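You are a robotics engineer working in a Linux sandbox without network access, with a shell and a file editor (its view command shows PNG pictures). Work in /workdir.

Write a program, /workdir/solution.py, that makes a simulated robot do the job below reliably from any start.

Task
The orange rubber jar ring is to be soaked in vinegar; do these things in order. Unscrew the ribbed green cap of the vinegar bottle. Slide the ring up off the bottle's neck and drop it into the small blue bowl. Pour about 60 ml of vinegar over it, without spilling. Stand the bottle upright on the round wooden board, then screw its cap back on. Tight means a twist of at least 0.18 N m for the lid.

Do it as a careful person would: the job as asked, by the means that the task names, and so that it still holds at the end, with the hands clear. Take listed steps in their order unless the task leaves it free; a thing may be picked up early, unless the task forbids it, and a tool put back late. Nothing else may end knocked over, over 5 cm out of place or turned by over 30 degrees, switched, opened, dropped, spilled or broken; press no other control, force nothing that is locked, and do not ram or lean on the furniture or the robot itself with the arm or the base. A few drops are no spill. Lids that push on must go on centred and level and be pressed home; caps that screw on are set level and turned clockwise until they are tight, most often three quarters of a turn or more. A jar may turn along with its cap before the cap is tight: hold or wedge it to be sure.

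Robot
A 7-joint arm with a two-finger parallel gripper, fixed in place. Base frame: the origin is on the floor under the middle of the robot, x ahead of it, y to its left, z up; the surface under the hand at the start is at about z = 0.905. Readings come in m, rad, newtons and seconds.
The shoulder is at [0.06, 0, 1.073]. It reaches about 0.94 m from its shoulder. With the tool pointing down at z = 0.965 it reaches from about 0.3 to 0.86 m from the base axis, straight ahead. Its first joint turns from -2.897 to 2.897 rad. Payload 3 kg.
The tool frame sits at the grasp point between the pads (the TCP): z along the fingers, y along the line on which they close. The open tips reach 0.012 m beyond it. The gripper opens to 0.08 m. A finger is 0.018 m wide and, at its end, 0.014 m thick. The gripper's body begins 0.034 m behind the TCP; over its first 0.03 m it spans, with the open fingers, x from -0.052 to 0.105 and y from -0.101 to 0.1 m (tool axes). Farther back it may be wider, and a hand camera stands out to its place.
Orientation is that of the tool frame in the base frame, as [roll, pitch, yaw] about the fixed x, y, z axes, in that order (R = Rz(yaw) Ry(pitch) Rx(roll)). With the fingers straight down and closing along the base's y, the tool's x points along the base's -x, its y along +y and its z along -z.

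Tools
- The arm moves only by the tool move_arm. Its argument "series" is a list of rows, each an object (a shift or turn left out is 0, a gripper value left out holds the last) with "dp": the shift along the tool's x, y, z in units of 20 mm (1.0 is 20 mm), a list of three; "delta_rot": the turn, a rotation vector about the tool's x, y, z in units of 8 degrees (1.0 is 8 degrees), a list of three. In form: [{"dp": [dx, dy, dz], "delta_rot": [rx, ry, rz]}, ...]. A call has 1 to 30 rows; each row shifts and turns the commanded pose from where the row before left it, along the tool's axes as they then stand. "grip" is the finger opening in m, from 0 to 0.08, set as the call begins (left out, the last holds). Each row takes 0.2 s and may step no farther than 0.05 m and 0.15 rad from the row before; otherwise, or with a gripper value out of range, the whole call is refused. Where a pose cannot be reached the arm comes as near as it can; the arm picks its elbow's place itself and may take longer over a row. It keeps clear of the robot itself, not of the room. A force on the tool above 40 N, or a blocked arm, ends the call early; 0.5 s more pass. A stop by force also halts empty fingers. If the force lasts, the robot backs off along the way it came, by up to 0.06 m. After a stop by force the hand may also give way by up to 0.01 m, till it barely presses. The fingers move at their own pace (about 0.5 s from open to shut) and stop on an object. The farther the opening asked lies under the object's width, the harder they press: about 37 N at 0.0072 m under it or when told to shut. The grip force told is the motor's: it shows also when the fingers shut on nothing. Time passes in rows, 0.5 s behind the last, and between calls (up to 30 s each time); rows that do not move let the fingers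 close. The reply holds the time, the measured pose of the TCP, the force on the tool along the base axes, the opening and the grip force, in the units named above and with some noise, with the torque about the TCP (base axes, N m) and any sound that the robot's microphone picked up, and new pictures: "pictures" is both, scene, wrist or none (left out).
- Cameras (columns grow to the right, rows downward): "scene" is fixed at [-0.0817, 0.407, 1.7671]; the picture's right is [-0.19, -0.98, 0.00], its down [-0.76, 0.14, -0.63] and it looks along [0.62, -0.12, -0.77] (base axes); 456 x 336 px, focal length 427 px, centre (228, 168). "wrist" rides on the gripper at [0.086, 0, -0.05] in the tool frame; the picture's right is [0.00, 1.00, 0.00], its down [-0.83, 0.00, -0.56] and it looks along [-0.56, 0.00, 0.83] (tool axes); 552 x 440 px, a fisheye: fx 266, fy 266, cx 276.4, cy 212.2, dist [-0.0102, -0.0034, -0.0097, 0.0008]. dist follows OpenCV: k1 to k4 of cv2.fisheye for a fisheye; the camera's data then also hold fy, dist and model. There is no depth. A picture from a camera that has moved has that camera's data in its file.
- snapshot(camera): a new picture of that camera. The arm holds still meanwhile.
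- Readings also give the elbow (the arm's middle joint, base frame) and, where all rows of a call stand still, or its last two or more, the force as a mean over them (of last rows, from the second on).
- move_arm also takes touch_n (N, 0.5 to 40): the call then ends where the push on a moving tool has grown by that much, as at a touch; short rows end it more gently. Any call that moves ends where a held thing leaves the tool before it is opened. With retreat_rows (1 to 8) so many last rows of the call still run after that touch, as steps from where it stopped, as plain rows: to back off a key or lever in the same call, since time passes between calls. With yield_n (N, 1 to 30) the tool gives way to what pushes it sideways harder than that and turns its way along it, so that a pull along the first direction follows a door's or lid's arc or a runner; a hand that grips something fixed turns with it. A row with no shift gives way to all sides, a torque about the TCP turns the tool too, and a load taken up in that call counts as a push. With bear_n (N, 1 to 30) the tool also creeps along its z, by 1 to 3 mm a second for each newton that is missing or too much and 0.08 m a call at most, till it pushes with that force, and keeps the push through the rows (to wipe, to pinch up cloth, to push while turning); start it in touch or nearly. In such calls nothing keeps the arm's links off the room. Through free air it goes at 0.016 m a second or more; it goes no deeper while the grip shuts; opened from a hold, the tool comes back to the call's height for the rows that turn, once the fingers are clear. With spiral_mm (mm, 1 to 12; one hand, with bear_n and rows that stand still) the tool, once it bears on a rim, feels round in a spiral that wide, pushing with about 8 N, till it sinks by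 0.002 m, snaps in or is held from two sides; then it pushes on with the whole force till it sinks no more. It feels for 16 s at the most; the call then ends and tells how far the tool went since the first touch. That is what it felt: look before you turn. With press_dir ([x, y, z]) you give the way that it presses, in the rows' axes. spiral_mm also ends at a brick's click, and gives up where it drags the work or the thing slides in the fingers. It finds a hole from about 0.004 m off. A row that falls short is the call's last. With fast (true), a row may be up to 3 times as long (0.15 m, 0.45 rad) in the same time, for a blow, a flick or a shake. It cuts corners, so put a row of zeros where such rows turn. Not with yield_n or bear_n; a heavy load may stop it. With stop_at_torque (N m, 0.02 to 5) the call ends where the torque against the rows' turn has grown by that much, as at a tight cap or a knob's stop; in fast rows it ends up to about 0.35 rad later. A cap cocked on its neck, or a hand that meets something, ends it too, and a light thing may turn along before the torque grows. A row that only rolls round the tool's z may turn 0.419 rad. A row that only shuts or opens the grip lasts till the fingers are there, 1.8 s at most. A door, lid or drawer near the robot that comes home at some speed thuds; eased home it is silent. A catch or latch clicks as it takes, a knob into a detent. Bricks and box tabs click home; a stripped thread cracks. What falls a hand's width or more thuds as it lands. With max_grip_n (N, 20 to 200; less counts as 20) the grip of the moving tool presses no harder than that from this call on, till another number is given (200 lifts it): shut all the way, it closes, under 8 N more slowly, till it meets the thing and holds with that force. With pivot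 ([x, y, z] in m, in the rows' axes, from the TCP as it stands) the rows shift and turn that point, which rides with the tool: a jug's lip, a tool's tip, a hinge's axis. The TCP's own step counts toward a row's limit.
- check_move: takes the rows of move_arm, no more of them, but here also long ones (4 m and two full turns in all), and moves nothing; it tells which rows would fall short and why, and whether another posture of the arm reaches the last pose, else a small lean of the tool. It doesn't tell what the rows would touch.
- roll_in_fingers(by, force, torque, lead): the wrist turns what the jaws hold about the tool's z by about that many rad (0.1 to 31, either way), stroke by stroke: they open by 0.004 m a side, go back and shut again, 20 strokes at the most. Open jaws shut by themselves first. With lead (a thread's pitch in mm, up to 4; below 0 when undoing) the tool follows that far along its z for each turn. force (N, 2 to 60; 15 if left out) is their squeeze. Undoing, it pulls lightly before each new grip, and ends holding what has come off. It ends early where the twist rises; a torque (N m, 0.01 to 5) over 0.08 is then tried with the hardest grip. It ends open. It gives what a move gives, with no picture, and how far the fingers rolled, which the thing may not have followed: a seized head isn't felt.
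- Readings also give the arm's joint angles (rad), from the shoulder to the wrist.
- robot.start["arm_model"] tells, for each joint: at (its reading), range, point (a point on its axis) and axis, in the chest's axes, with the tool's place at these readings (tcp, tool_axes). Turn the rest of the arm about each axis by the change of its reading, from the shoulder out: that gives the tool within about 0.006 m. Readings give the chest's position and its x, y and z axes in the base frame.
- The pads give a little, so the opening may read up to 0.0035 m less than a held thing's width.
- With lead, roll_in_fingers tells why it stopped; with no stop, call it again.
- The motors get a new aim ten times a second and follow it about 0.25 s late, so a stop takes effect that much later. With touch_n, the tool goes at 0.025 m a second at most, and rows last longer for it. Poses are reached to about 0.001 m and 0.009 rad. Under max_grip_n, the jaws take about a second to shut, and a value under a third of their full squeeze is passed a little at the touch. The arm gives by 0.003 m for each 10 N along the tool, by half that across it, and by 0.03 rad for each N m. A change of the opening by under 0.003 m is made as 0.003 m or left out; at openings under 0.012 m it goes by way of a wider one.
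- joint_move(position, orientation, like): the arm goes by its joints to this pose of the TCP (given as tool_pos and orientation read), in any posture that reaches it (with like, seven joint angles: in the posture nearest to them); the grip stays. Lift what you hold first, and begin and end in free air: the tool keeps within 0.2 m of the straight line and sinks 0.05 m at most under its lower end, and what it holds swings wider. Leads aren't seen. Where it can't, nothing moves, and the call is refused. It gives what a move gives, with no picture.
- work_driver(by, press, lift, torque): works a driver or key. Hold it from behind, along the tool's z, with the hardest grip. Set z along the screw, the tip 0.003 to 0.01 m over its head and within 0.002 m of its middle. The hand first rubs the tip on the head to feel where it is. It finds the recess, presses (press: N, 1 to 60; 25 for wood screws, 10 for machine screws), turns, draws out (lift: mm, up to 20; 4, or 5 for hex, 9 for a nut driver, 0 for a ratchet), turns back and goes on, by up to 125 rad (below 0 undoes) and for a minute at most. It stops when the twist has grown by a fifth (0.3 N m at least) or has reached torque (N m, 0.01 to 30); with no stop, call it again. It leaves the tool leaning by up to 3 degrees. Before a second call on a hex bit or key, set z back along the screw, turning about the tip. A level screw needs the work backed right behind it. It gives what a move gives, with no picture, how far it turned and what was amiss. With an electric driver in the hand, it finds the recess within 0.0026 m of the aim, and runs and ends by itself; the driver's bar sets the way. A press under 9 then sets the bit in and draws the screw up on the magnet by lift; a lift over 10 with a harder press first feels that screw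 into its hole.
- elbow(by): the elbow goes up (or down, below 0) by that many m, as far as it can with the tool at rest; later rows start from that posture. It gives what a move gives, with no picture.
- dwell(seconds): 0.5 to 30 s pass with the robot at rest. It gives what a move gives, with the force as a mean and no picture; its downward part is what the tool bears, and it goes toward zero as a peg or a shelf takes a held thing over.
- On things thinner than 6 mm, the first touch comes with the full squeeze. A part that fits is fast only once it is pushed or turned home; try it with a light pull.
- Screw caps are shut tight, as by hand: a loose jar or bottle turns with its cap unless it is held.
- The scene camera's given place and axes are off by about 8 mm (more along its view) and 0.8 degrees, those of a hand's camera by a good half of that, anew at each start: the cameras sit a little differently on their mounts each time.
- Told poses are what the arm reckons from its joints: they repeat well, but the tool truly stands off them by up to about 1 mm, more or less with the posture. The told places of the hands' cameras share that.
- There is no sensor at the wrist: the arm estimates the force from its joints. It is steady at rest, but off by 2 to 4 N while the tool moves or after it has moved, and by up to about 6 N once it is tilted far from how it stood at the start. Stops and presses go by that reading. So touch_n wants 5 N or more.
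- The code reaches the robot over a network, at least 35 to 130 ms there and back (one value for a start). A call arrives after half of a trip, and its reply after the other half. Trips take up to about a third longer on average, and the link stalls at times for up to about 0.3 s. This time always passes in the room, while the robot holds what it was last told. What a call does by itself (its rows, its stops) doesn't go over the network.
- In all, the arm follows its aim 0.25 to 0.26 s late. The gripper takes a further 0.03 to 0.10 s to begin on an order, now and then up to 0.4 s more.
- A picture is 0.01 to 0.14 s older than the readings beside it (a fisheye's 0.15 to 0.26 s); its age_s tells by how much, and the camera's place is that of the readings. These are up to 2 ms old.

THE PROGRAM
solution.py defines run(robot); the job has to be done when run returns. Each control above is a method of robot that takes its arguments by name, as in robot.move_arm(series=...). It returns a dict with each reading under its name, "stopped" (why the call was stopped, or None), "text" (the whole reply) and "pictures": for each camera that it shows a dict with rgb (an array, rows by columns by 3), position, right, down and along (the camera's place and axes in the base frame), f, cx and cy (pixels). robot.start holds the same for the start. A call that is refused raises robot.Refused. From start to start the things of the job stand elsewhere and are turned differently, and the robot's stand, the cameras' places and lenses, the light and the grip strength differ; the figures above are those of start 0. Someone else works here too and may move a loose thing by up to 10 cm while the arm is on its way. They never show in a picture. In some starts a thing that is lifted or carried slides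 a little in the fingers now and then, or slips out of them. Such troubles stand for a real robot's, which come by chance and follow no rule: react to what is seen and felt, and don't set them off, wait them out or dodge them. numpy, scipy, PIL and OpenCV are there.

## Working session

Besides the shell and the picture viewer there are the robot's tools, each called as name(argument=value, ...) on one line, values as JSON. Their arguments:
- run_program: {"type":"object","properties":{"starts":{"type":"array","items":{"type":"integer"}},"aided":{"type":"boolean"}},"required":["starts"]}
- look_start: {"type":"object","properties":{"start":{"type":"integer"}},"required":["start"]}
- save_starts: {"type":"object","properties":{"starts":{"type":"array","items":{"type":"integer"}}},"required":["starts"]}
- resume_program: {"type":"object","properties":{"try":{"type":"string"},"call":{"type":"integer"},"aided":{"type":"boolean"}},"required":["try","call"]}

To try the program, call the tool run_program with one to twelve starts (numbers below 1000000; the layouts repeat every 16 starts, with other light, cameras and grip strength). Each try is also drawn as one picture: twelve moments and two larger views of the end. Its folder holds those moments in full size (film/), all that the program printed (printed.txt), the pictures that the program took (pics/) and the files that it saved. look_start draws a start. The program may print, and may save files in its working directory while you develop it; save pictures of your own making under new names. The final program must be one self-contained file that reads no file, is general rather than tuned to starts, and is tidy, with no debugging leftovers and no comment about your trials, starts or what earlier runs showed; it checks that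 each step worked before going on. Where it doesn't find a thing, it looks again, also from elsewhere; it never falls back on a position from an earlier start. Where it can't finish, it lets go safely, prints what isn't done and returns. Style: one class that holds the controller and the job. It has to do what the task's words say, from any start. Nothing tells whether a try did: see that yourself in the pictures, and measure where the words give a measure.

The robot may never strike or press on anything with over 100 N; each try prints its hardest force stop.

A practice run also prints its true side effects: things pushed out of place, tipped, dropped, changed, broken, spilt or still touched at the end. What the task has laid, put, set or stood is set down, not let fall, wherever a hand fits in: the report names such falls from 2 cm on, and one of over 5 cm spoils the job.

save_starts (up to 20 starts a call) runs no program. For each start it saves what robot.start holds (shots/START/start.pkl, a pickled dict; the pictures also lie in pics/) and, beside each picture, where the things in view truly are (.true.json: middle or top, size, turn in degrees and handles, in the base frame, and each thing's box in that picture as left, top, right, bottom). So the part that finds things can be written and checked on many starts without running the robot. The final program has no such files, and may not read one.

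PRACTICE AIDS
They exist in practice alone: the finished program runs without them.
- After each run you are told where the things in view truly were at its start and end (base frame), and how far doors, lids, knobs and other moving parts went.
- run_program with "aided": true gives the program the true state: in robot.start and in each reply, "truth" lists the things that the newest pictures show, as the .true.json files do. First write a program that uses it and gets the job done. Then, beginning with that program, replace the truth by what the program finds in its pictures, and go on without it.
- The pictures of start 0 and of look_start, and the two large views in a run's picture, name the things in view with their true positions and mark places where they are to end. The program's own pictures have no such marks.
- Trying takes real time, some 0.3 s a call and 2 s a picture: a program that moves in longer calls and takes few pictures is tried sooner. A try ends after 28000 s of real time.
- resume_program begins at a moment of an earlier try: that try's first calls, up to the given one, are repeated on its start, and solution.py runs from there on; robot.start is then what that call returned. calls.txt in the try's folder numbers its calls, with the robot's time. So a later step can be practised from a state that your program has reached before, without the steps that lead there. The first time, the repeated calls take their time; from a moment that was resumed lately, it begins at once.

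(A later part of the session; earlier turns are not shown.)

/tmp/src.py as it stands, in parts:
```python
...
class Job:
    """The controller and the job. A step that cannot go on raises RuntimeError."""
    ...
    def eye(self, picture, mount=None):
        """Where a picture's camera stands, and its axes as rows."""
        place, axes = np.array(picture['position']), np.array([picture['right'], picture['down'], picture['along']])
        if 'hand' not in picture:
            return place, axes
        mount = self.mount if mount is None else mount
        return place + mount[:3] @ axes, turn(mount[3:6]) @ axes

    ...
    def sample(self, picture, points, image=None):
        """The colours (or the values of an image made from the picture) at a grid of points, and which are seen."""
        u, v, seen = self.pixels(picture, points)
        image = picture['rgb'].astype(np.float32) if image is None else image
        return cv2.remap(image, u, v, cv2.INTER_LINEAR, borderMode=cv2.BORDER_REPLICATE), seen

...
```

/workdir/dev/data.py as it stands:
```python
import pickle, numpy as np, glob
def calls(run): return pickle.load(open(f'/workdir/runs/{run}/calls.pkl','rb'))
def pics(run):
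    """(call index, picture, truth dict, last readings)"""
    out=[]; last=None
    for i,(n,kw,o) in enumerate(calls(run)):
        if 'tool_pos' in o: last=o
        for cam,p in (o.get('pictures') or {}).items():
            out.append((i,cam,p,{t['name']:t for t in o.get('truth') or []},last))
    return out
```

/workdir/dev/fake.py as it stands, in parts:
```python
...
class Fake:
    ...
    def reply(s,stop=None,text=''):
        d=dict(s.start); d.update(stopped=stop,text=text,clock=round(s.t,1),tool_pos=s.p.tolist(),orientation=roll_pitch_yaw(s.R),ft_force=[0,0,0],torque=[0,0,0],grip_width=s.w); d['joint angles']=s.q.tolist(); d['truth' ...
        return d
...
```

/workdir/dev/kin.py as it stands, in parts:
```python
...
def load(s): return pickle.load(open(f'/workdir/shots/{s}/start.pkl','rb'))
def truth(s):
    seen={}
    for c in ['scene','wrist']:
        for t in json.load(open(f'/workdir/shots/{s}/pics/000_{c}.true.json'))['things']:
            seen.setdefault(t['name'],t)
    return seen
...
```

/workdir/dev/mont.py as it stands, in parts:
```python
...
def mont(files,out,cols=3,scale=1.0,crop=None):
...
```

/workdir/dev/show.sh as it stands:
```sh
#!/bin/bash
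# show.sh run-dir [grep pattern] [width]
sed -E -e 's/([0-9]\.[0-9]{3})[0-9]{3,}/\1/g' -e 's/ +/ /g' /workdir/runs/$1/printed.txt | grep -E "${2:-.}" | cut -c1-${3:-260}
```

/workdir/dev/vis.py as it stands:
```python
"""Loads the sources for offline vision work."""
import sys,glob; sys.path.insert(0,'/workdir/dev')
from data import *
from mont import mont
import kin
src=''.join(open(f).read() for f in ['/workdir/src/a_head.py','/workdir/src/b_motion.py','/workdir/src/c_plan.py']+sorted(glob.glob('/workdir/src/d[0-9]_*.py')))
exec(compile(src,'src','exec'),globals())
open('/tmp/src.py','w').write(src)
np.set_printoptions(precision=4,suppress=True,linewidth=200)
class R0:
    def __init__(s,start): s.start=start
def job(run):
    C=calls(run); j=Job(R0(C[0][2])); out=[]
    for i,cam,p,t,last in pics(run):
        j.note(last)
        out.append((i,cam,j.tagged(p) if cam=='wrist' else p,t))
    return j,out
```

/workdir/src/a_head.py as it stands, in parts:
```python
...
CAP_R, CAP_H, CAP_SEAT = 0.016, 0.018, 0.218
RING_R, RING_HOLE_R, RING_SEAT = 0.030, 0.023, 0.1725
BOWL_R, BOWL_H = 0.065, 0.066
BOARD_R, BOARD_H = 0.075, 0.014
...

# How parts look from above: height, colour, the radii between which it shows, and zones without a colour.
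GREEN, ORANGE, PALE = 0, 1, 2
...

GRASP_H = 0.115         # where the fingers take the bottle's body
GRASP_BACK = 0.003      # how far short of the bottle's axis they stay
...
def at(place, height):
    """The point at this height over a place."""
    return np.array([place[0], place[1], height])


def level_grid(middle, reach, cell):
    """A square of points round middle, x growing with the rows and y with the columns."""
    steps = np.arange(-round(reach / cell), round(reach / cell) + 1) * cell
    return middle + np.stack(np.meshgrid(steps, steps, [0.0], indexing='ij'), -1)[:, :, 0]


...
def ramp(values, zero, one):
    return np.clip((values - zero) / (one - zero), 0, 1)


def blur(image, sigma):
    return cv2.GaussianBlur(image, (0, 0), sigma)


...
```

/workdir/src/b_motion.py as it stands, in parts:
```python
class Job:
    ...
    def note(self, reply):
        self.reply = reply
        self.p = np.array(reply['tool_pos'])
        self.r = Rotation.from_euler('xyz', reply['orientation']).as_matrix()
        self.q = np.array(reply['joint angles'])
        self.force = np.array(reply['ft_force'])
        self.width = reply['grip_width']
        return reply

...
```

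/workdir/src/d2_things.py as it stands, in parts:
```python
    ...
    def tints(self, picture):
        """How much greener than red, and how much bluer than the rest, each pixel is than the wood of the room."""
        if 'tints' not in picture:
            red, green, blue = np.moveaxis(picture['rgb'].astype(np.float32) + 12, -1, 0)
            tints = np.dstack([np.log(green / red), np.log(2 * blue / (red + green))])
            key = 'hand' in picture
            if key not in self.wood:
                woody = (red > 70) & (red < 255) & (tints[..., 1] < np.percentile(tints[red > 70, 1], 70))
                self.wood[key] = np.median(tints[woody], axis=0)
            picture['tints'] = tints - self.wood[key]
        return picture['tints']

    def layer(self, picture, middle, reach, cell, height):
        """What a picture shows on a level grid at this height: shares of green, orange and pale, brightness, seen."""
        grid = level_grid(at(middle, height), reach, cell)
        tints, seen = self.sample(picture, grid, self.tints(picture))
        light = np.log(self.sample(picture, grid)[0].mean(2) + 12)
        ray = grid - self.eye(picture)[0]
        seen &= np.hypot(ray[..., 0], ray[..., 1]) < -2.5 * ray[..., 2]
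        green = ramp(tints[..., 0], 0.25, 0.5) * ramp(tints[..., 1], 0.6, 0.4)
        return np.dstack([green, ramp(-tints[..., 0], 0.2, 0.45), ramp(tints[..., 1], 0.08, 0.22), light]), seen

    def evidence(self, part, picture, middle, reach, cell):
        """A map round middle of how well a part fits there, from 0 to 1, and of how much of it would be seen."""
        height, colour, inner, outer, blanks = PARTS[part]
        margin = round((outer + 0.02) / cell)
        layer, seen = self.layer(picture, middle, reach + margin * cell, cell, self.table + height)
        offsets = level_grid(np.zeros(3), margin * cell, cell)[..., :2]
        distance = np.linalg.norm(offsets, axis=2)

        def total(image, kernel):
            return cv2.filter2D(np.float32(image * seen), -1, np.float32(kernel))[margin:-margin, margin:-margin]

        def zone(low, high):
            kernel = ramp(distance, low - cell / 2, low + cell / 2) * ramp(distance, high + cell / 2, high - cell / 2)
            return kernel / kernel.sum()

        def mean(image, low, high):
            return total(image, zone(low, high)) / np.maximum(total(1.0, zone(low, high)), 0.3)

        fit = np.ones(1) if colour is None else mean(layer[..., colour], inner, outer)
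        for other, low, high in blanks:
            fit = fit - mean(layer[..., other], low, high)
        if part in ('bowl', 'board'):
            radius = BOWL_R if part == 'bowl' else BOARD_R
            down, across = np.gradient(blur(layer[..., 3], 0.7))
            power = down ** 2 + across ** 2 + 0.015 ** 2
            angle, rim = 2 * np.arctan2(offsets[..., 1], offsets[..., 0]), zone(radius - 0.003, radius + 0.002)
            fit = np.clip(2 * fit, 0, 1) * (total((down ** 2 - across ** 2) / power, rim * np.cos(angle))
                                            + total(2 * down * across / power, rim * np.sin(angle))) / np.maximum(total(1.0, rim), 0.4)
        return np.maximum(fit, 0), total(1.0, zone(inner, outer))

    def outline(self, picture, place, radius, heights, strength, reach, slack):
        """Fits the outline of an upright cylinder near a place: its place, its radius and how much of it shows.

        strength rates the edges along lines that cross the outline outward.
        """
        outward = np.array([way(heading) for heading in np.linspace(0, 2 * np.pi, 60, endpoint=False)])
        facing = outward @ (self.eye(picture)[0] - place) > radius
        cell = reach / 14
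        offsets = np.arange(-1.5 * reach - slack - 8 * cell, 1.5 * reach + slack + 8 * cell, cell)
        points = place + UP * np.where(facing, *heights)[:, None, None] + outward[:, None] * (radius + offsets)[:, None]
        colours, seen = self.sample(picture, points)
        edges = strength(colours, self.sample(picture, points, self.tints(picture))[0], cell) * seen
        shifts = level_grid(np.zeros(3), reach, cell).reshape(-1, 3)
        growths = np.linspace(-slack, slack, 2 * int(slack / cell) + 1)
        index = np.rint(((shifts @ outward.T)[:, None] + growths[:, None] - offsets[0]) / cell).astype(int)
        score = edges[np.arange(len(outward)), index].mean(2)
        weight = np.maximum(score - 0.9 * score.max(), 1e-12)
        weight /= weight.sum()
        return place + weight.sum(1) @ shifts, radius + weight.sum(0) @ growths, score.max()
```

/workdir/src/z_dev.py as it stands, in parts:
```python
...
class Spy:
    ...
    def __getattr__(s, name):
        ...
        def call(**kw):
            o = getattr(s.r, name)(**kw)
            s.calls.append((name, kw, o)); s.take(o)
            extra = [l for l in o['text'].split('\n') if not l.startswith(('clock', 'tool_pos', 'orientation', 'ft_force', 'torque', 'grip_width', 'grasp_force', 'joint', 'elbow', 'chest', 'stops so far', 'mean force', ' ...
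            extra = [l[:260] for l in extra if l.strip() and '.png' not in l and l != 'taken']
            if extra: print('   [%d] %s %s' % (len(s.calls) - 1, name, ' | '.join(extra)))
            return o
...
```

View /tmp/a.png

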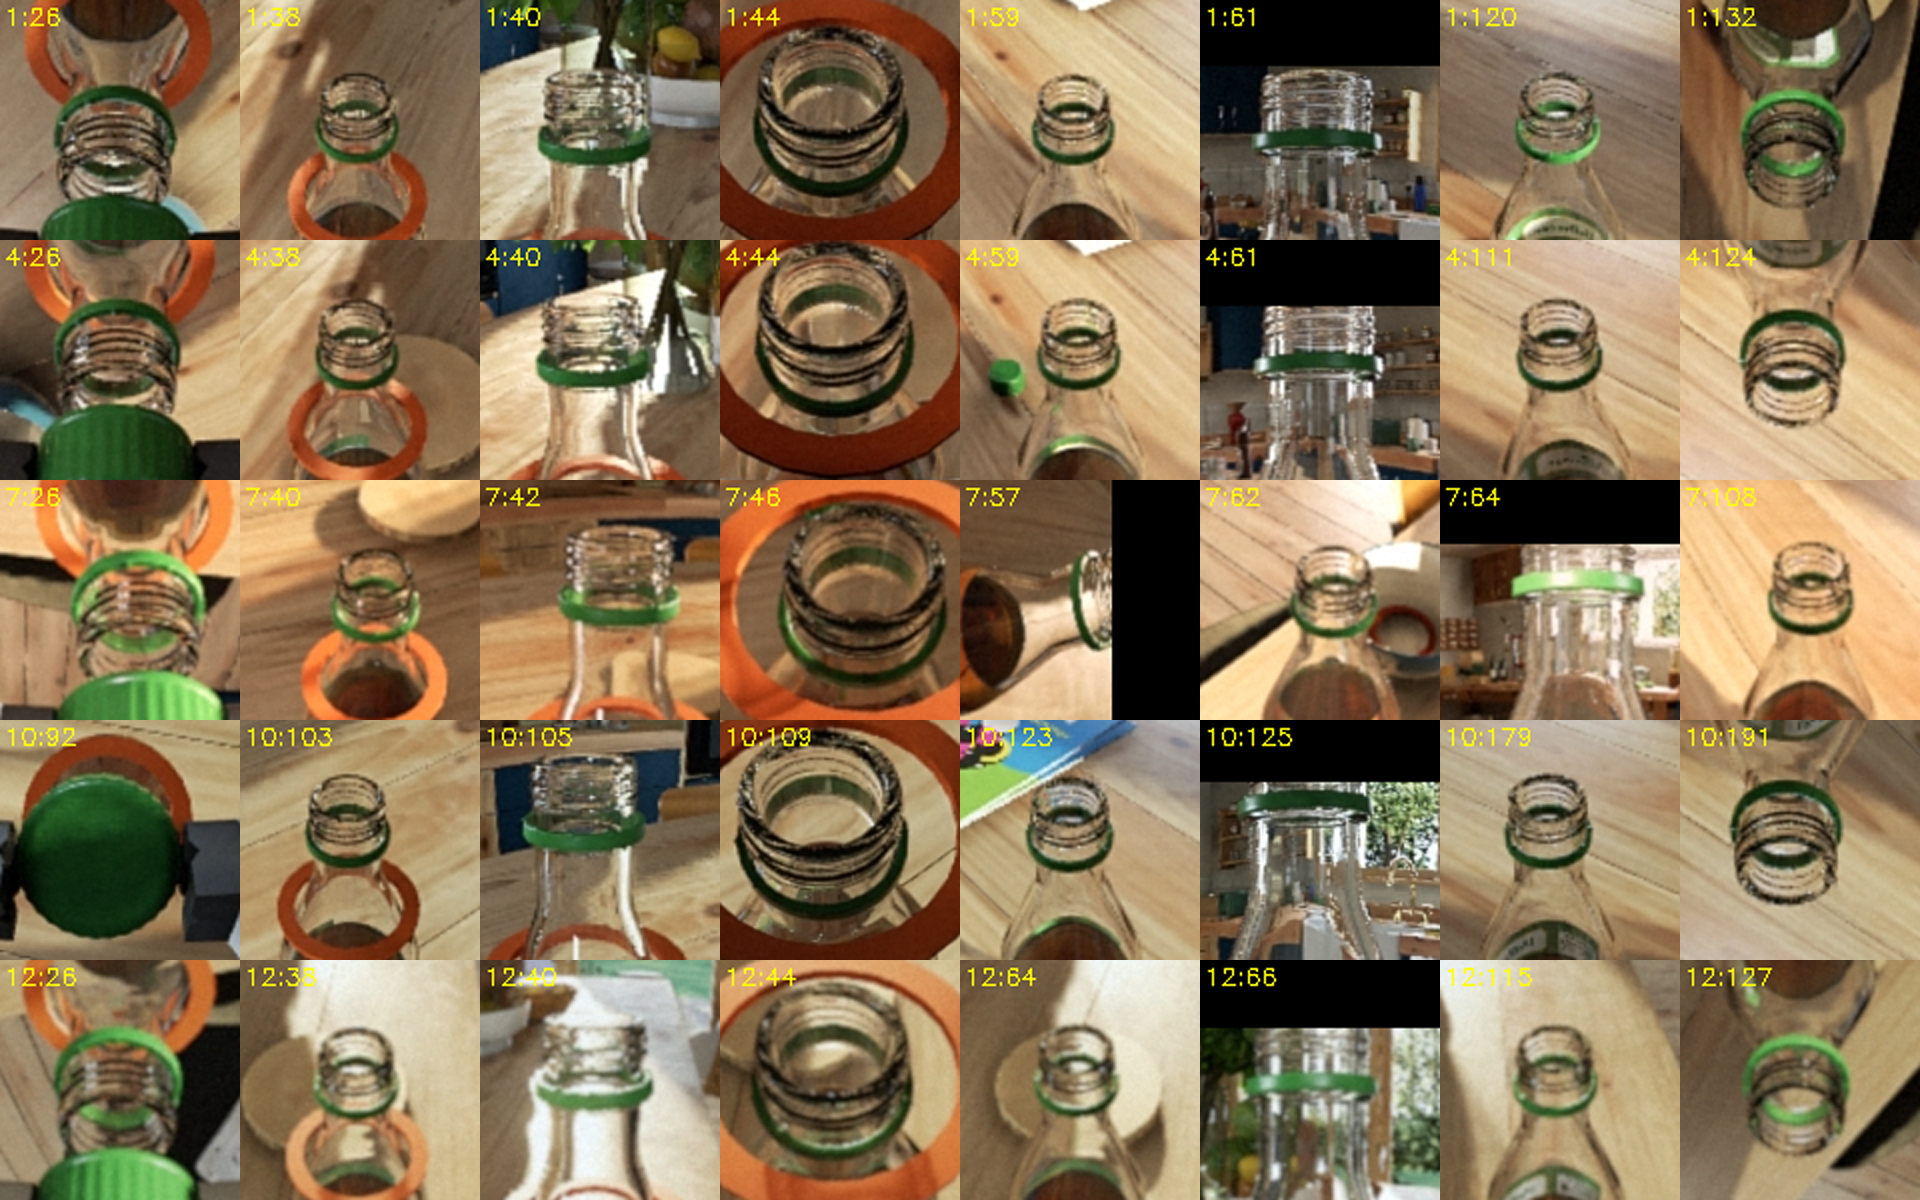

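```bash
cd /workdir && cat > /tmp/edit.py <<'E'
s=open('src/d2_things.py').read()
a=s.index("    def layer("); b=s.index("    def outline(")
s=s[:a]+'''    def evidence(self, part, picture, middle, reach, cell):
        """Level maps round middle: how well a part fits at each place, and what share of it would be seen there."""
        radius = max(CIRCLES[part][2]) if part in CIRCLES else CAP_R
        margin = round((radius + 0.018) / cell)
        grid = level_grid(middle, (round(reach / cell) + margin) * cell, cell)
        tints, seen = self.sample(picture, grid, self.tints(picture))
        ray = grid - self.eye(picture)[0]
        seen &= np.hypot(ray[..., 0], ray[..., 1]) < -2.5 * ray[..., 2]
        offsets = level_grid(np.zeros(3), margin * cell, cell)
        distance = np.linalg.norm(offsets, axis=2) + 1e-9

        def mean(image, low, high, factor=1.0):
            zone = ramp(distance, low - cell, low) * ramp(distance, high + cell, high)
            total = cv2.filter2D(np.float32(image * seen), -1, np.float32(zone * factor / zone.sum()))
            return total[margin:-margin, margin:-margin]

        if part not in CIRCLES:
            green = ramp(tints[..., GREEN], 0.25, 0.5) * ramp(tints[..., BLUE], 0.6, 0.4)
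            return mean(green, 0, 0.013) - mean(green, 0.026, 0.032), mean(1.0, 0, 0.013)
        channel, faint, edges = CIRCLES[part]
        slope = np.gradient(blur(tints[..., channel], 0.7), cell)
        size = np.sqrt(slope[0] ** 2 + slope[1] ** 2 + faint ** 2)
        fit = sum(sense * mean(slope[k] / size, r, r, offsets[..., k] / distance) for r, sense in edges.items()
                  for k in (0, 1)) / len(edges)
        if part == 'board':
            fit *= np.clip(1 - 3 * np.abs(mean(tints[..., BLUE], 0.05, 0.065) - mean(tints[..., BLUE], 0.08, 0.09)), 0, 1)
        return fit, mean(1.0, radius, radius)

'''+s[b:]
s=s.replace("tints = np.dstack([np.log(green / red), np.log(2 * blue / (red + green))])","tints = np.log(np.dstack([green / red, 2 * blue / (red + green), red + green + blue]))")
s=s.replace("tints[red > 70, 1]","tints[red > 70, BLUE]").replace("(tints[..., 1] <","(tints[..., BLUE] <")
open('src/d2_things.py','w').write(s)
h=open('src/a_head.py').read()
a=h.index("# How parts look"); b=h.index("GRASP_H =")
h=h[:a]+'''# Round parts: the tint that shows them, the slope of a faint edge, and whether the tint rises outward at each radius.
GREEN, BLUE, LIGHT = 0, 1, 2
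CIRCLES = {
    'ring': (GREEN, 25.0, {RING_R: 1, RING_HOLE_R: -1}),
    'band': (GREEN, 40.0, {0.0165: -1, 0.013: 1}),
    'bowl': (BLUE, 12.0, {BOWL_R + 0.001: -1}),
    'board': (LIGHT, 10.0, {BOARD_R: -1}),
}

'''+h[b:]
open('src/a_head.py','w').write(h)
E
python3 /tmp/edit.py; cat > dev/t_det.py <<'E'
from vis import *
import sys
cal=pickle.load(open('cal.pkl','rb'))
PARTS={'cap':('condiment bottle',0.226),'ring':('condiment bottle',RING_SEAT),'bowl':('small bowl',BOWL_H),'board':('round cheese board',BOARD_H)}
def rate(m,mid,reach,cell,true,tol):
    g=level_grid(at(mid,0),reach,cell); d=np.hypot(g[...,0]-true[0],g[...,1]-true[1])
    k=np.unravel_index(np.where(d<tol,m,-1).argmax(),m.shape); k2=np.unravel_index(np.where(d>0.05,m,-1).argmax(),m.shape)
    return '%.2f/%.2f %2.0f'%(m[k],m[k2],d[k]*1000)
if __name__=='__main__':
  S=[(s,kin.load(s),kin.truth(s)) for s in range(16)]+[(r[-2:],calls(r)[0][2],{t['name']:t for t in calls(r)[0][2]['truth']}) for r in cal]
  for s,st,T in S:
    j=Job(R0(st)); row=[]
    mid=np.array([0.55,0.2,0]); 
    for part,(key,h) in PARTS.items():
        m,sn=j.evidence(part,st['pictures']['scene'],at(mid,0.905+h),0.6,0.002)
        row.append(rate(m,mid,0.6,0.002,T[key]['centre'],0.035))
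    if isinstance(s,str):
        j,P=job('015_start'+s); j.mount,j.table,_=cal['015_start'+s]
        W=[p for i,c,p,t in P if c=='wrist'][:10]; row.append('||')
        for part,(key,h) in PARTS.items():
            m,sn=np.sum([j.evidence(part,p,at(mid,j.table+h),0.6,0.002) for p in W],0)
            row.append(rate(m/(sn+0.7),mid,0.6,0.002,T[key]['centre'],0.035))
    print('%2s'%s,' | '.join(row))
E
cd dev; time OMP_NUM_THREADS=1 python3 t_det.py
```

```text
 0 0.99/0.68 18 | 0.60/0.28 18 | 0.90/0.40 15 | 0.58/0.42 16
 1 0.97/0.05 14 | 0.81/0.30 14 | 0.96/0.43 12 | 0.37/0.53 18
 2 0.97/0.18 13 | 0.69/0.20 10 | 0.94/0.47 16 | 0.85/0.50 15
 3 0.98/0.40 15 | 0.63/0.26 14 | 0.94/0.35 14 | 0.63/0.39 17
 4 0.90/0.39  6 | 0.71/0.23  4 | 0.91/0.37  7 | 0.95/0.59  6
 5 0.96/0.40  5 | 0.53/0.24  8 | 0.89/0.44  6 | 0.92/0.37  7
 6 0.90/0.65 14 | 0.43/0.28 17 | 0.79/0.44 13 | 0.78/0.36  8
 7 0.94/0.34 12 | 0.49/0.22  4 | 0.91/0.42 16 | 0.43/0.48 14
 8 0.99/0.01 10 | 0.49/0.26 10 | 0.95/0.47 12 | 0.38/0.42 14
 9 0.99/0.47 13 | 0.54/0.24 12 | 0.93/0.41 19 | 0.80/0.38 19
10 0.94/0.68 15 | 0.51/0.25  9 | 0.83/0.45 12 | 0.89/0.35 16
11 0.98/0.34  5 | 0.70/0.21  9 | 0.92/0.36  5 | 0.93/0.44  3
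12 0.96/0.40 16 | 0.48/0.26 13 | 0.81/0.37 18 | 0.61/0.42 13
13 0.98/0.75 15 | 0.49/0.34 14 | 0.88/0.44 11 | 0.83/0.52 14
14 0.95/0.43  7 | 0.66/0.26  7 | 0.93/0.40  1 | 0.94/0.46 11
15 0.97/0.59  4 | 0.55/0.35 12 | 0.77/0.54  2 | 0.70/0.47  6
16 1.00/0.55  2 | 0.66/0.26  4 | 0.93/0.44  5 | 0.59/0.44  6 | || | 0.76/0.10  6 | 0.63/0.18  3 | 0.87/0.36  1 | 0.64/0.33  2
18 0.98/0.03 20 | 0.42/0.20 27 | 0.88/0.45 26 | 0.79/0.48 24 | || | 0.91/0.14  1 | 0.38/0.17  3 | 0.80/0.30  1 | 0.68/0.27  1
19 0.96/0.37 14 | 0.51/0.25 18 | 0.79/0.41 10 | 0.61/0.39 19 | || | 0.72/0.12  9 | 0.63/0.17  1 | 0.84/0.29  2 | 0.57/0.29  3
21 0.97/0.62  8 | 0.57/0.31  4 | 0.85/0.48  8 | 0.96/0.40  7 | || | 0.75/0.07  7 | 0.62/0.16  2 | 0.84/0.26  0 | 0.82/0.29  3
22 0.98/0.53  1 | 0.52/0.28  1 | 0.86/0.32  2 | 0.79/0.42  3 | || | 0.72/0.07 11 | 0.61/0.18  1 | 0.88/0.25  1 | 0.66/0.27  4
23 0.97/0.60 15 | 0.56/0.20 24 | 0.90/0.47 17 | 0.47/0.43 21 | || | 0.88/0.13  4 | 0.52/0.14  4 | 0.48/0.28  3 | 0.51/0.26  4
24 0.98/0.40 12 | 0.52/0.21 12 | 0.96/0.51 14 | 0.39/0.41 14 | || | 0.83/0.16  2 | 0.62/0.13  0 | 0.80/0.32  1 | 0.52/0.32  2
25 0.98/0.73 11 | 0.47/0.22 11 | 0.94/0.40 15 | 0.86/0.48 16 | || | 0.89/0.19  1 | 0.41/0.13  3 | 0.75/0.37  2 | 0.65/0.30  2
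26 0.90/0.79  7 | 0.35/0.26 13 | 0.85/0.36 11 | 0.93/0.40 13 | || | 0.67/0.38  9 | 0.57/0.16  5 | 0.77/0.25  4 | 0.83/0.28  5
27 0.98/0.36 20 | 0.50/0.23 24 | 0.93/0.43 22 | 0.77/0.36 25 | || | 0.93/0.12  1 | 0.34/0.13  2 | 0.85/0.30  1 | 0.84/0.28  1
29 0.97/0.66 18 | 0.57/0.22 21 | 0.77/0.38 21 | 0.89/0.41 20 | || | 0.90/0.12  1 | 0.38/0.11  2 | 0.74/0.28  5 | 0.81/0.32  3
31 0.99/0.64  6 | 0.48/0.24  4 | 0.82/0.43 10 | 0.60/0.35  2 | || | 0.75/0.05  4 | 0.58/0.16  2 | 0.68/0.28  2 | 0.63/0.28  0
real	0m58.631s
user	0m57.801s
sys	0m1.710s
```

```bash
cd /workdir && cat > /tmp/edit.py <<'E'
s=open('src/d2_things.py').read()
s=s.replace('''        if part == 'board':
            fit *= np.clip(1 - 3 * np.abs(mean(tints[..., BLUE], 0.05, 0.065) - mean(tints[..., BLUE], 0.08, 0.09)), 0, 1)
''','''        if part == 'board':
            # Wood on wood: its edge may run either way in the light, and its tint is the table's.
            slope, outward = (slope[0] + 1j * slope[1]) / size, (offsets[..., 0] + 1j * offsets[..., 1]) / distance
            fit = 0.3 * fit + 0.7 * sum(mean(take(slope ** 2), radius, radius, take(outward ** 2))
                                        for take in (np.real, np.imag))
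            fit *= ramp(mean(tints[..., BLUE], 0.055, 0.07) - mean(tints[..., BLUE], 0.08, 0.09), 0.25, 0.08)
''')
open('src/d2_things.py','w').write(s)
s=open('src/d1_camera.py').read()
s+='''
    def tall_things(self, pictures):
        """Places where something rises high over the table, by stereo along a row of side-looking pictures."""
        greys = [np.log(picture['rgb'].mean(2, dtype=np.float32) + 10) for picture in pictures]
        nearness = np.arange(0.2, 5.0, 0.09)
        found = []
        for k in range(len(pictures) - 1):
            place = (self.eye(pictures[k])[0] + self.eye(pictures[k + 1])[0]) / 2
            along = self.eye(pictures[k])[1][2] + self.eye(pictures[k + 1])[1][2]
            rise, heading = np.meshgrid(np.arange(-0.6, 0.27, 0.005), np.arange(-0.6, 0.6, 0.005), indexing='ij')
            heading += np.arctan2(along[1], along[0])
            rays = np.dstack([np.cos(heading), np.sin(heading), rise])
            fits = []
            for near in nearness:
                (a, seen_a), (b, seen_b) = (self.sample(pictures[i], place + rays / near, greys[i]) for i in (k, k + 1))
                a, b = np.gradient(a, axis=1), np.gradient(b, axis=1)
                fits.append(2 * blur(a * b * (seen_a & seen_b), 2.5) / (blur(a * a + b * b, 2.5) + 0.03 ** 2))
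            fits = np.array(fits)
            best = fits.argmax(0)
            rival = np.where(np.abs(np.arange(len(nearness))[:, None, None] - best) > 3, fits, 0).max(0)
            found.append((place + rays / nearness[best][..., None])[(fits.max(0) > 0.7) & (fits.max(0) > rival + 0.25)])
        points = np.concatenate(found)
        points = points[(points[:, 2] > self.table + 0.12) & (np.linalg.norm(points - self.shoulder, axis=1) < 1.2)]
        cells, counts = np.unique(np.rint(points / 0.03), axis=0, return_counts=True)
        self.debug = points
        return cells[counts >= 12] * 0.03
'''
open('src/d1_camera.py','w').write(s)
E
python3 /tmp/edit.py; cat > dev/t_tall.py <<'E'
from vis import *
import time
cal=pickle.load(open('cal.pkl','rb')); ims=[]
for run,(m,tb,bare) in cal.items():
    j,P=job(run); j.mount=m; j.table=tb
    W=[p for i,c,p,t in P if c=='wrist']; t0=time.time()
    C=j.tall_things(W[4:10]); print(run,len(C),time.time()-t0)
    g=level_grid(np.array([0.55,0.1,tb]),0.9,0.004)
    acc=np.zeros(g.shape); n=np.zeros(g.shape[:2])+1e-6
    for p in W[:10]:
        c,s=j.sample(p,g); acc+=c*s[...,None]; n+=s
    im=np.ascontiguousarray((acc/n[...,None])[...,::-1].astype(np.uint8))
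    px=lambda p:(int((p[1]-0.1+0.9)/0.004),int((p[0]-0.55+0.9)/0.004))
    for p in bare[::3]: cv2.circle(im,px(p),1,(255,255,255),-1)
    for p in j.debug[::3]: cv2.circle(im,px(p),0,(255,0,0),-1)
    for p in C: cv2.circle(im,px(p),3,(0,int(np.clip((p[2]-1.0)*600,0,255)),255),-1)
    cv2.circle(im,px([0.06,0]),6,(0,255,0),2); cv2.putText(im,run[-2:],(4,20),0,0.7,(0,255,255),2)
    ims.append(im)
mont(ims,'/tmp/a.png',4,1)
E
cd dev; time OMP_NUM_THREADS=1 python3 t_tall.py
```

```text
015_start16 59 1.646214246749878
015_start18 61 1.288743257522583
015_start19 91 1.3437786102294922
015_start21 115 1.3321681022644043
015_start22 60 1.5280866622924805
015_start23 47 1.2124478816986084
015_start24 67 1.2231409549713135
015_start25 53 1.2395930290222168
015_start26 88 1.3266351222991943
015_start27 80 1.3306694030761719
015_start29 80 1.361004114151001
015_start31 104 1.40297532081604
real	0m18.546s
user	0m17.868s
sys	0m0.570s
```

View /tmp/a.png

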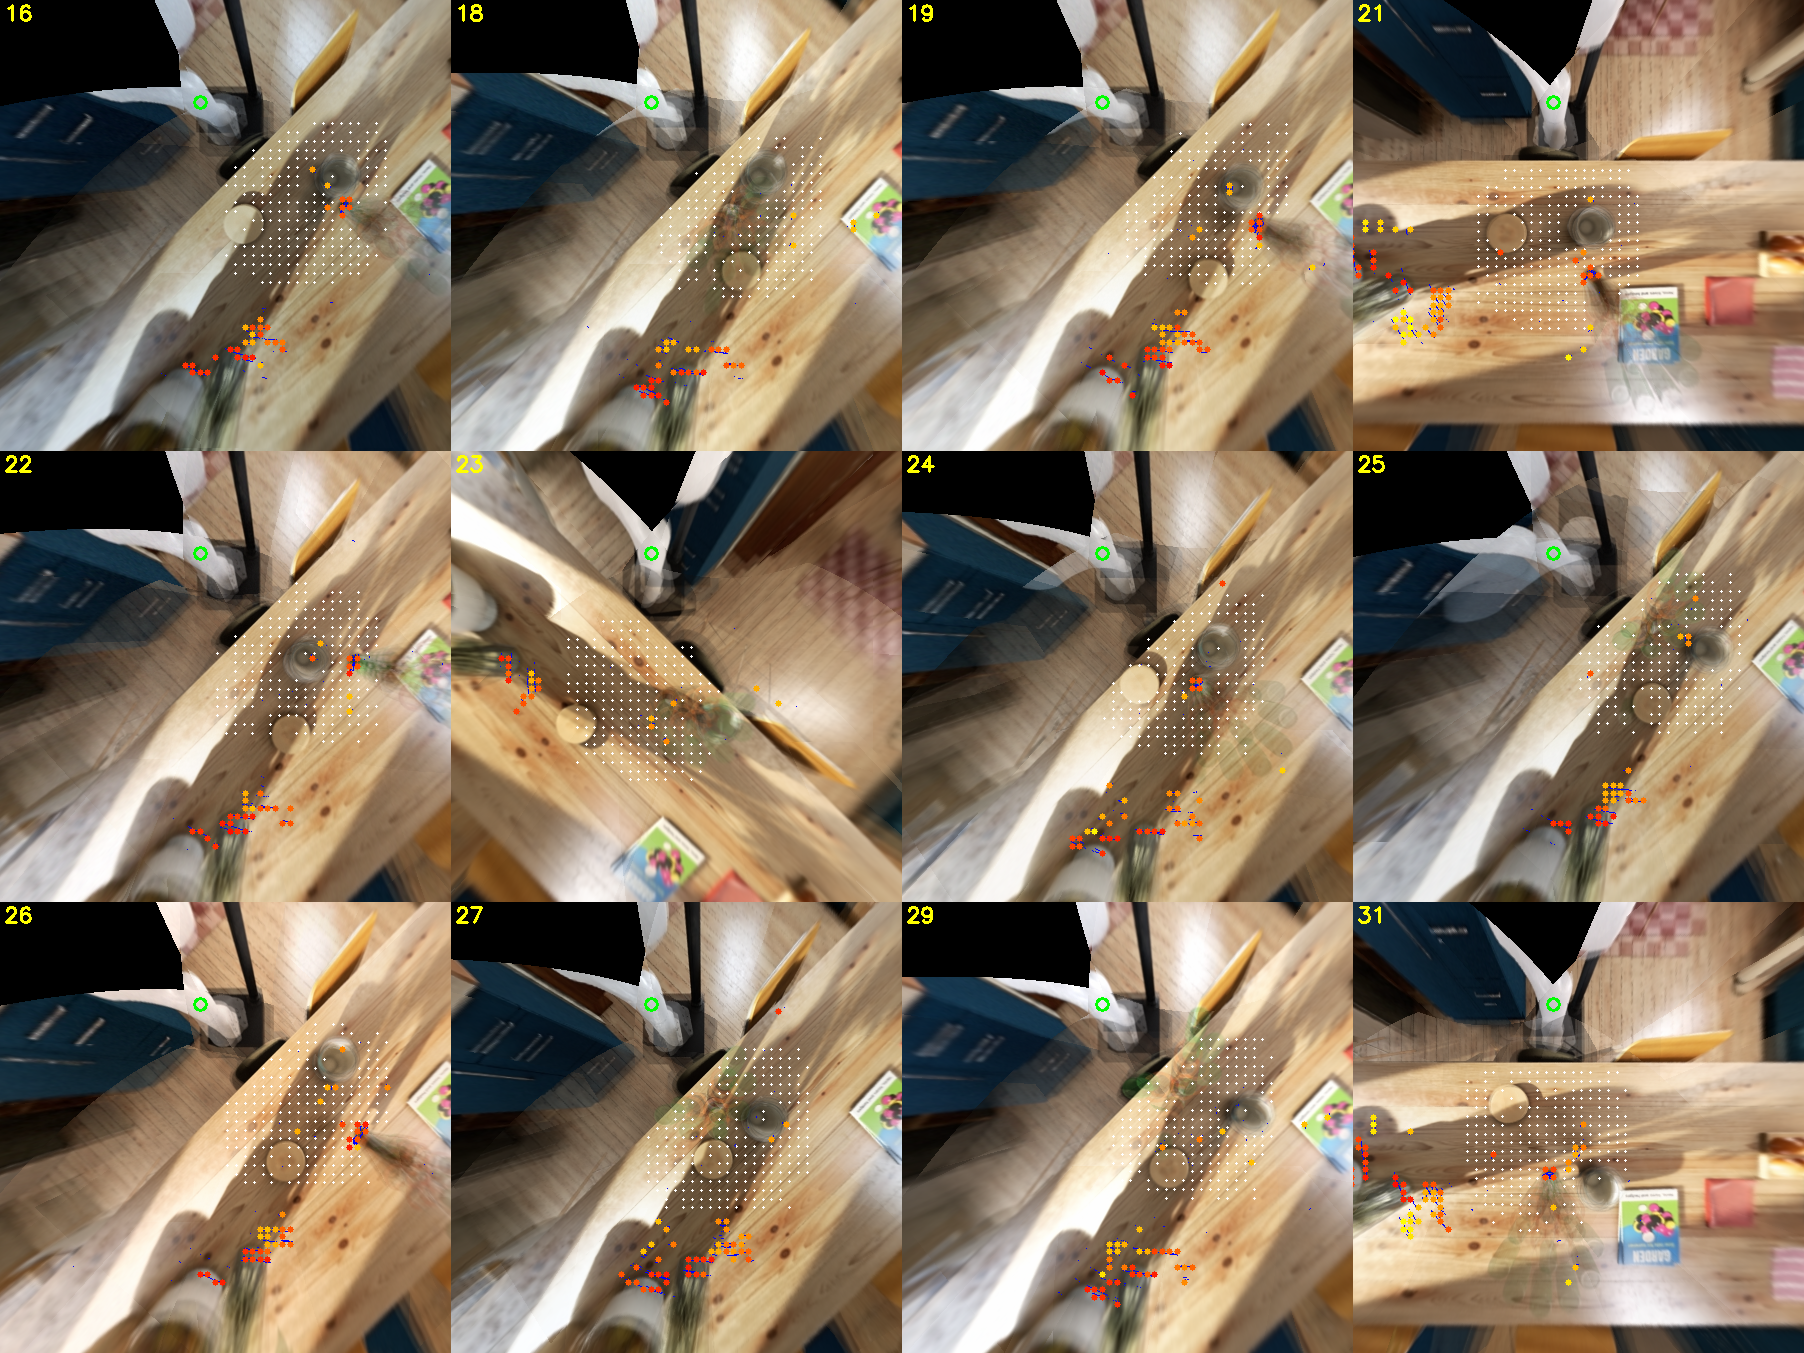

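```bash
cd /workdir/dev && python3 - <<'E'
from data import *
import re,collections,glob
C=collections.Counter(); ex={}
for f in glob.glob('/workdir/runs/01[34]*/calls.pkl'):
    for n,kw,o in pickle.load(open(f,'rb')):
        if n=='start': continue
        if o.get('stopped'):
            k='STOP '+re.sub(r'[-\d.]+','#',o['stopped']); C[k]+=1; ex[k]=o['stopped']
        for l in o['text'].split('\n'):
            if not l.startswith(('clock', 'tool_pos', 'orientation', 'ft_force', 'torque', 'grip_width', 'grasp_force', 'joint', 'elbow', 'chest', 'stops so far', 'mean force', 'truth', 'picture')) and '.png' not in l:
                k=re.sub(r'[-\d.]+','#',l); C[k]+=1; ex[k]=l
for k,v in C.most_common(): print(v,ex[k][:330])
E
grep -n -A12 Traceback ../runs/014_start3/printed.txt | tail -5; ./show.sh 014_start4 'screw|seated|stood|>>' 230
```

```text
252 taken
18 stopped in row 1: the force on the tool changed by as much as was asked; the commanded pose now lies on the row's line, as far along as the tool got
18 stopped in row 1: the force on the tool changed by as much as was asked; the commanded pose now lies on the row's line, as far along as the tool got
4 the forearm leant on something, up to 8 N
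3 stopped in row 6: the held thing left the tool; the commanded pose is now the measured one
3 stopped in row 6: the held thing left the tool; the commanded pose is now the measured one
39-    self.park_cap()
40-    ~~~~~~~~~~~~~^^
41-  File "solution.py", line 785, in outer
42-    return inner(self, *a, **k)
43-  File "solution.py", line 509, in park_cap
[0] 0.0s >> survey [ 0.24 -0.44 0.1 1.8 0.04 1.78 0.34] | p [0.4207 0.1448 1.3461] F [0.0, 0.0, 0.0] T [0.0, 0.0, 0.0] w 0.0801 0.0 con[0.537, 0.457, 1.021] y174 t0 lid[0.537, 0.457, 1.132] y174 t0 rub[0.537, 0.457, 1.077] y174 t0
[9] 7.5s >> uncap [ 0.5 0.11 0.33 1.39 -0.03 1.65 -2.86] | p [0.4664 0.4135 1.2842] F [-1.3, 0.2, -2.1] T [-0.05, 0.1, 0.0] w 0.0801 0.0 con[0.537, 0.457, 1.021] y174 t0 lid[0.537, 0.457, 1.132] y174 t0 rub[0.537, 0.457, 1.077] y1
[15] 18.8s unscrew [35. 35.] 0.007 | p [0.5375 0.4574 1.1379] F [1.3, -0.4, 28.3] T [-0.15, 0.31, 0.01] w 0.0306 33.1 con[0.537, 0.457, 1.021] y177 t0 lid[0.537, 0.457, 1.133] y-152 t0 rub[0.537, 0.457, 1.078] y177 t0
[16] 21.6s unscrew [200. 200.] 0.060 | p [0.5372 0.4571 1.1398] F [-0.2, -0.8, 9.3] T [-0.17, 0.05, 0.06] w 0.0306 32.8 con[0.537, 0.457, 1.021] y177 t0 lid[0.537, 0.457, 1.135] y13 t0 rub[0.537, 0.457, 1.078] y177 t0
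[23] 32.5s unscrew [175.573 375.573] -0.030 | p [0.5375 0.4571 1.1405] F [1.2, 0.4, 9.1] T [0.05, 0.25, -0.03] w 0.0306 33.2 con[0.537, 0.457, 1.022] y177 t0 lid[0.537, 0.457, 1.136] y-171 t0 rub[0.537, 0.457, 1.078] y177 t0
[27] 36.1s >> park_cap [ 0.46 0.21 0.35 1.47 -0.07 1.48 -2.58] | p [0.509 0.4298 1.2052] F [-0.3, 0.8, -1.2] T [-0.06, 0.15, 0.02] w 0.0306 32.6 con[0.537, 0.457, 1.021] y177 t0 lid[0.508, 0.43, 1.201] y-171 t0 rub[0.537, 0.457, 1
[35] 46.2s >> take_ring [ 1.38 0.64 -0.48 1.38 0.3 1.2 -2.6 ] | p [0.4316 0.6134 1.0098] F [-2.1, 2.5, -2.8] T [-0.24, -0.05, -0.01] w 0.0798 0.1 con[0.537, 0.457, 1.021] y177 t0 lid[0.431, 0.613, 0.914] y-166 t0 rub[0.537, 0.457,
[49] 61.0s >> drop_ring [ 1.11 0.18 -0.07 1.91 -1.68 1.35 -1.04] | p [0.5371 0.4567 1.2077] F [1.3, -3.3, -4.7] T [-0.12, -0.1, 0.16] w 0.0375 3.1 con[0.537, 0.457, 1.021] y177 t0 lid[0.431, 0.613, 0.914] y-166 t0 rub[0.537, 0.457
[56] 68.7s >> take_bottle [ 1.19 -0.02 0.19 2.05 -0.81 1.3 -1.19] | p [0.2838 0.4947 1.126 ] F [2.0, -3.1, -3.3] T [0.27, 0.12, 0.16] w 0.0795 0.0 con[0.537, 0.457, 1.021] y177 t0 lid[0.431, 0.613, 0.914] y-166 t0 rub[0.269, 0.497
[66] 81.2s >> pour [0.44 0.32 0.04 1.97 1.72 1.39 0.84] | p [0.5381 0.454 1.0996] F [1.0, 2.0, -8.8] T [0.24, 0.36, -0.43] w 0.0639 32.8 con[0.537, 0.456, 1.101] y177 t0 lid[0.431, 0.613, 0.914] y-166 t0 rub[0.269, 0.497, 0.918] y
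[103] 120.6s >> stand_bottle [0.56 0.27 0.2 2.04 1.73 1.33 0.8 ] | p [0.3953 0.5531 1.1004] F [-0.6, 3.7, -9.6] T [0.31, 0.53, -0.46] w 0.0639 33.4 con[0.394, 0.555, 1.102] y-170 t1 lid[0.431, 0.613, 0.914] y-166 t0 rub[0.276, 0.4
[107] 126.0s stood [0. 0.0005 0.0001] | p [0.6716 0.3725 1.0341] F [-1.1, 2.4, -7.0] T [0.3, 0.29, -0.39] w 0.0636 32.9 con[0.672, 0.375, 1.035] y155 t0 lid[0.431, 0.613, 0.914] y-166 t0 rub[0.276, 0.497, 0.913] y-177 t0
[111] 131.0s >> check_bowl [ 0.22 0.18 -0.04 1.96 1.76 1.29 0.98] | p [0.6589 0.288 1.1829] F [0.9, 0.0, -2.9] T [0.38, 0.25, -0.37] w 0.0798 0.0 con[0.662, 0.372, 1.035] y160 t0 rub[0.276, 0.497, 0.913] y-177 t0
[114] 134.7s >> recap [ 0.6 -0.03 0.39 2.06 0.58 1.2 1.28] | p [0.2761 0.4969 1.1043] F [-0.7, 1.4, -1.5] T [-0.11, 0.19, -0.03] w 0.0798 0.0 con[0.662, 0.372, 1.035] y160 t0 lid[0.431, 0.613, 0.914] y-166 t0 rub[0.276, 0.497, 0.9
[129] 152.0s seated [0.0002 0.0006 0.0149] | p [0.6622 0.3726 1.1678] F [-0.8, -0.8, -1.5] T [0.13, 0.06, 0.03] w 0.0309 32.7 con[0.662, 0.372, 1.035] y160 t0 lid[0.662, 0.373, 1.161] y-73 t0 rub[0.276, 0.497, 0.913] y-177 t0
[131] 154.6s screw 35.0 -0.012 [0.0003 0.002 0.0033] | p [0.6623 0.374 1.1562] F [-1.9, -1.5, 11.3] T [0.06, 0.36, 0.05] w 0.0309 33.2 con[0.662, 0.374, 1.035] y156 t0 lid[0.662, 0.375, 1.149] y-108 t0 rub[0.276, 0.497, 0.913] y-1
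[133] 156.6s screw 70.0 -0.211 [-0.0001 0.0029 0.0031] | p [0.6619 0.3749 1.156 ] F [-2.0, -0.9, 8.5] T [0.2, 0.09, -0.17] w 0.0309 32.6 con[0.662, 0.374, 1.036] y156 t0 lid[0.663, 0.375, 1.149] y-143 t1 rub[0.276, 0.497, 0.913] y
[135] 158.5s screw 105.0 -0.029 [0.0006 0.0023 0.0026] | p [0.6626 0.3743 1.1555] F [-1.2, -0.1, 11.7] T [-0.04, -0.22, -0.03] w 0.0309 33.2 con[0.663, 0.374, 1.036] y155 t0 lid[0.663, 0.374, 1.148] y-178 t1 rub[0.276, 0.497, 0.91
[137] 160.5s screw 140.0 0.026 [0.0003 0.0028 0.0022] | p [0.6623 0.3748 1.1551] F [-1.3, -0.9, 8.7] T [-0.08, 0.05, 0.01] w 0.0309 32.9 con[0.662, 0.374, 1.035] y155 t0 lid[0.663, 0.374, 1.148] y146 t0 rub[0.276, 0.497, 0.913] y-
[145] 172.7s screw 175.0 -0.026 [-0.0002 0.0017 0.0018] | p [0.6618 0.3737 1.1547] F [-2.3, -1.4, 27.3] T [0.02, 0.22, 0.01] w 0.0306 32.9 con[0.662, 0.375, 1.035] y154 t0 lid[0.662, 0.375, 1.147] y111 t0 rub[0.276, 0.497, 0.913] 
[147] 174.8s screw 210.0 0.066 [-0.0008 0.0022 0.0011] | p [0.6612 0.3742 1.154 ] F [-4.5, -3.4, 27.6] T [-0.05, -0.09, 0.05] w 0.0306 33.1 con[0.663, 0.375, 1.035] y154 t0 lid[0.663, 0.375, 1.147] y76 t0 rub[0.276, 0.497, 0.913] 
[149] 176.8s screw 244.999 0.026 [-0.0013 0.0022 0.0006] | p [0.6607 0.3742 1.1535] F [-3.1, 1.5, 24.6] T [-0.29, -0.31, -0.02] w 0.0306 32.4 con[0.663, 0.374, 1.035] y154 t0 lid[0.663, 0.374, 1.147] y41 t0 rub[0.276, 0.497, 0.913
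[151] 178.9s screw 280.0 0.297 [-0.001 0.0032 0.0001] | p [0.661 0.3752 1.153 ] F [-2.2, 1.1, 30.0] T [-0.31, 0.04, 0.25] w 0.0306 32.8 con[0.663, 0.374, 1.035] y152 t0 lid[0.663, 0.374, 1.146] y6 t0 rub[0.276, 0.497, 0.913] y-177
[159] 190.7s screw 315.0 0.142 [-0.001 0.0019 -0.0007] | p [0.661 0.3739 1.1522] F [-0.2, -0.9, 28.8] T [0.18, 0.35, 0.22] w 0.0309 32.8 con[0.662, 0.376, 1.035] y128 t0 lid[0.662, 0.376, 1.146] y-26 t0 rub[0.276, 0.497, 0.913] y-
[161] 192.7s screw 350.0 0.236 [-0.0005 0.002 -0.0009] | p [0.6615 0.374 1.152 ] F [0.8, -0.6, 27.6] T [0.2, 0.2, 0.29] w 0.0309 32.5 con[0.664, 0.375, 1.035] y94 t0 lid[0.664, 0.375, 1.146] y-60 t0 rub[0.276, 0.497, 0.913] y-177 
[163] 194.7s screw 384.999 0.292 [-0.0005 0.0021 -0.0013] | p [0.6615 0.3741 1.1516] F [1.9, -2.4, 28.3] T [0.09, 0.02, 0.31] w 0.0306 32.7 con[0.664, 0.373, 1.035] y61 t0 lid[0.664, 0.373, 1.146] y-93 t0 rub[0.276, 0.497, 0.913] 
[165] 196.8s screw 420.0 0.429 [-0.0002 0.0014 -0.0015] | p [0.6618 0.3734 1.1514] F [1.4, -0.8, 28.2] T [-0.37, 0.06, 0.37] w 0.0306 32.0 con[0.664, 0.371, 1.035] y27 t0 lid[0.664, 0.371, 1.146] y-127 t0 rub[0.276, 0.497, 0.913] 
[173] 208.9s screw 455.0 0.132 [-0.0005 0.0018 -0.0025] | p [0.6615 0.3738 1.1504] F [0.8, 1.3, 27.1] T [-0.07, 0.16, 0.15] w 0.0309 32.5 con[0.661, 0.373, 1.035] y-7 t0 lid[0.661, 0.373, 1.146] y-161 t0 rub[0.276, 0.497, 0.913] y
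[175] 210.9s screw 489.999 0.236 [ 0.0002 0.0024 -0.0026] | p [0.6622 0.3744 1.1503] F [-1.3, 0.1, 28.4] T [0.13, 0.0, 0.26] w 0.0309 33.3 con[0.661, 0.374, 1.035] y-41 t0 lid[0.661, 0.374, 1.146] y165 t0 rub[0.276, 0.497, 0.913] 
[177] 212.9s screw 525.0 0.254 [ 0.0001 0.0022 -0.0029] | p [0.6621 0.3742 1.15 ] F [-1.6, -3.2, 28.3] T [0.02, -0.07, 0.26] w 0.0309 32.9 con[0.661, 0.374, 1.035] y-75 t0 lid[0.661, 0.374, 1.146] y131 t0 rub[0.276, 0.497, 0.913] 
[179] 214.8s screw 560.0 0.427 [-0.0005 0.0015 -0.0032] | p [0.6615 0.3735 1.1497] F [-1.9, 0.3, 27.3] T [-0.37, -0.04, 0.38] w 0.0312 33.2 con[0.661, 0.374, 1.035] y-109 t0 lid[0.661, 0.374, 1.146] y97 t0 rub[0.276, 0.497, 0.913]
```

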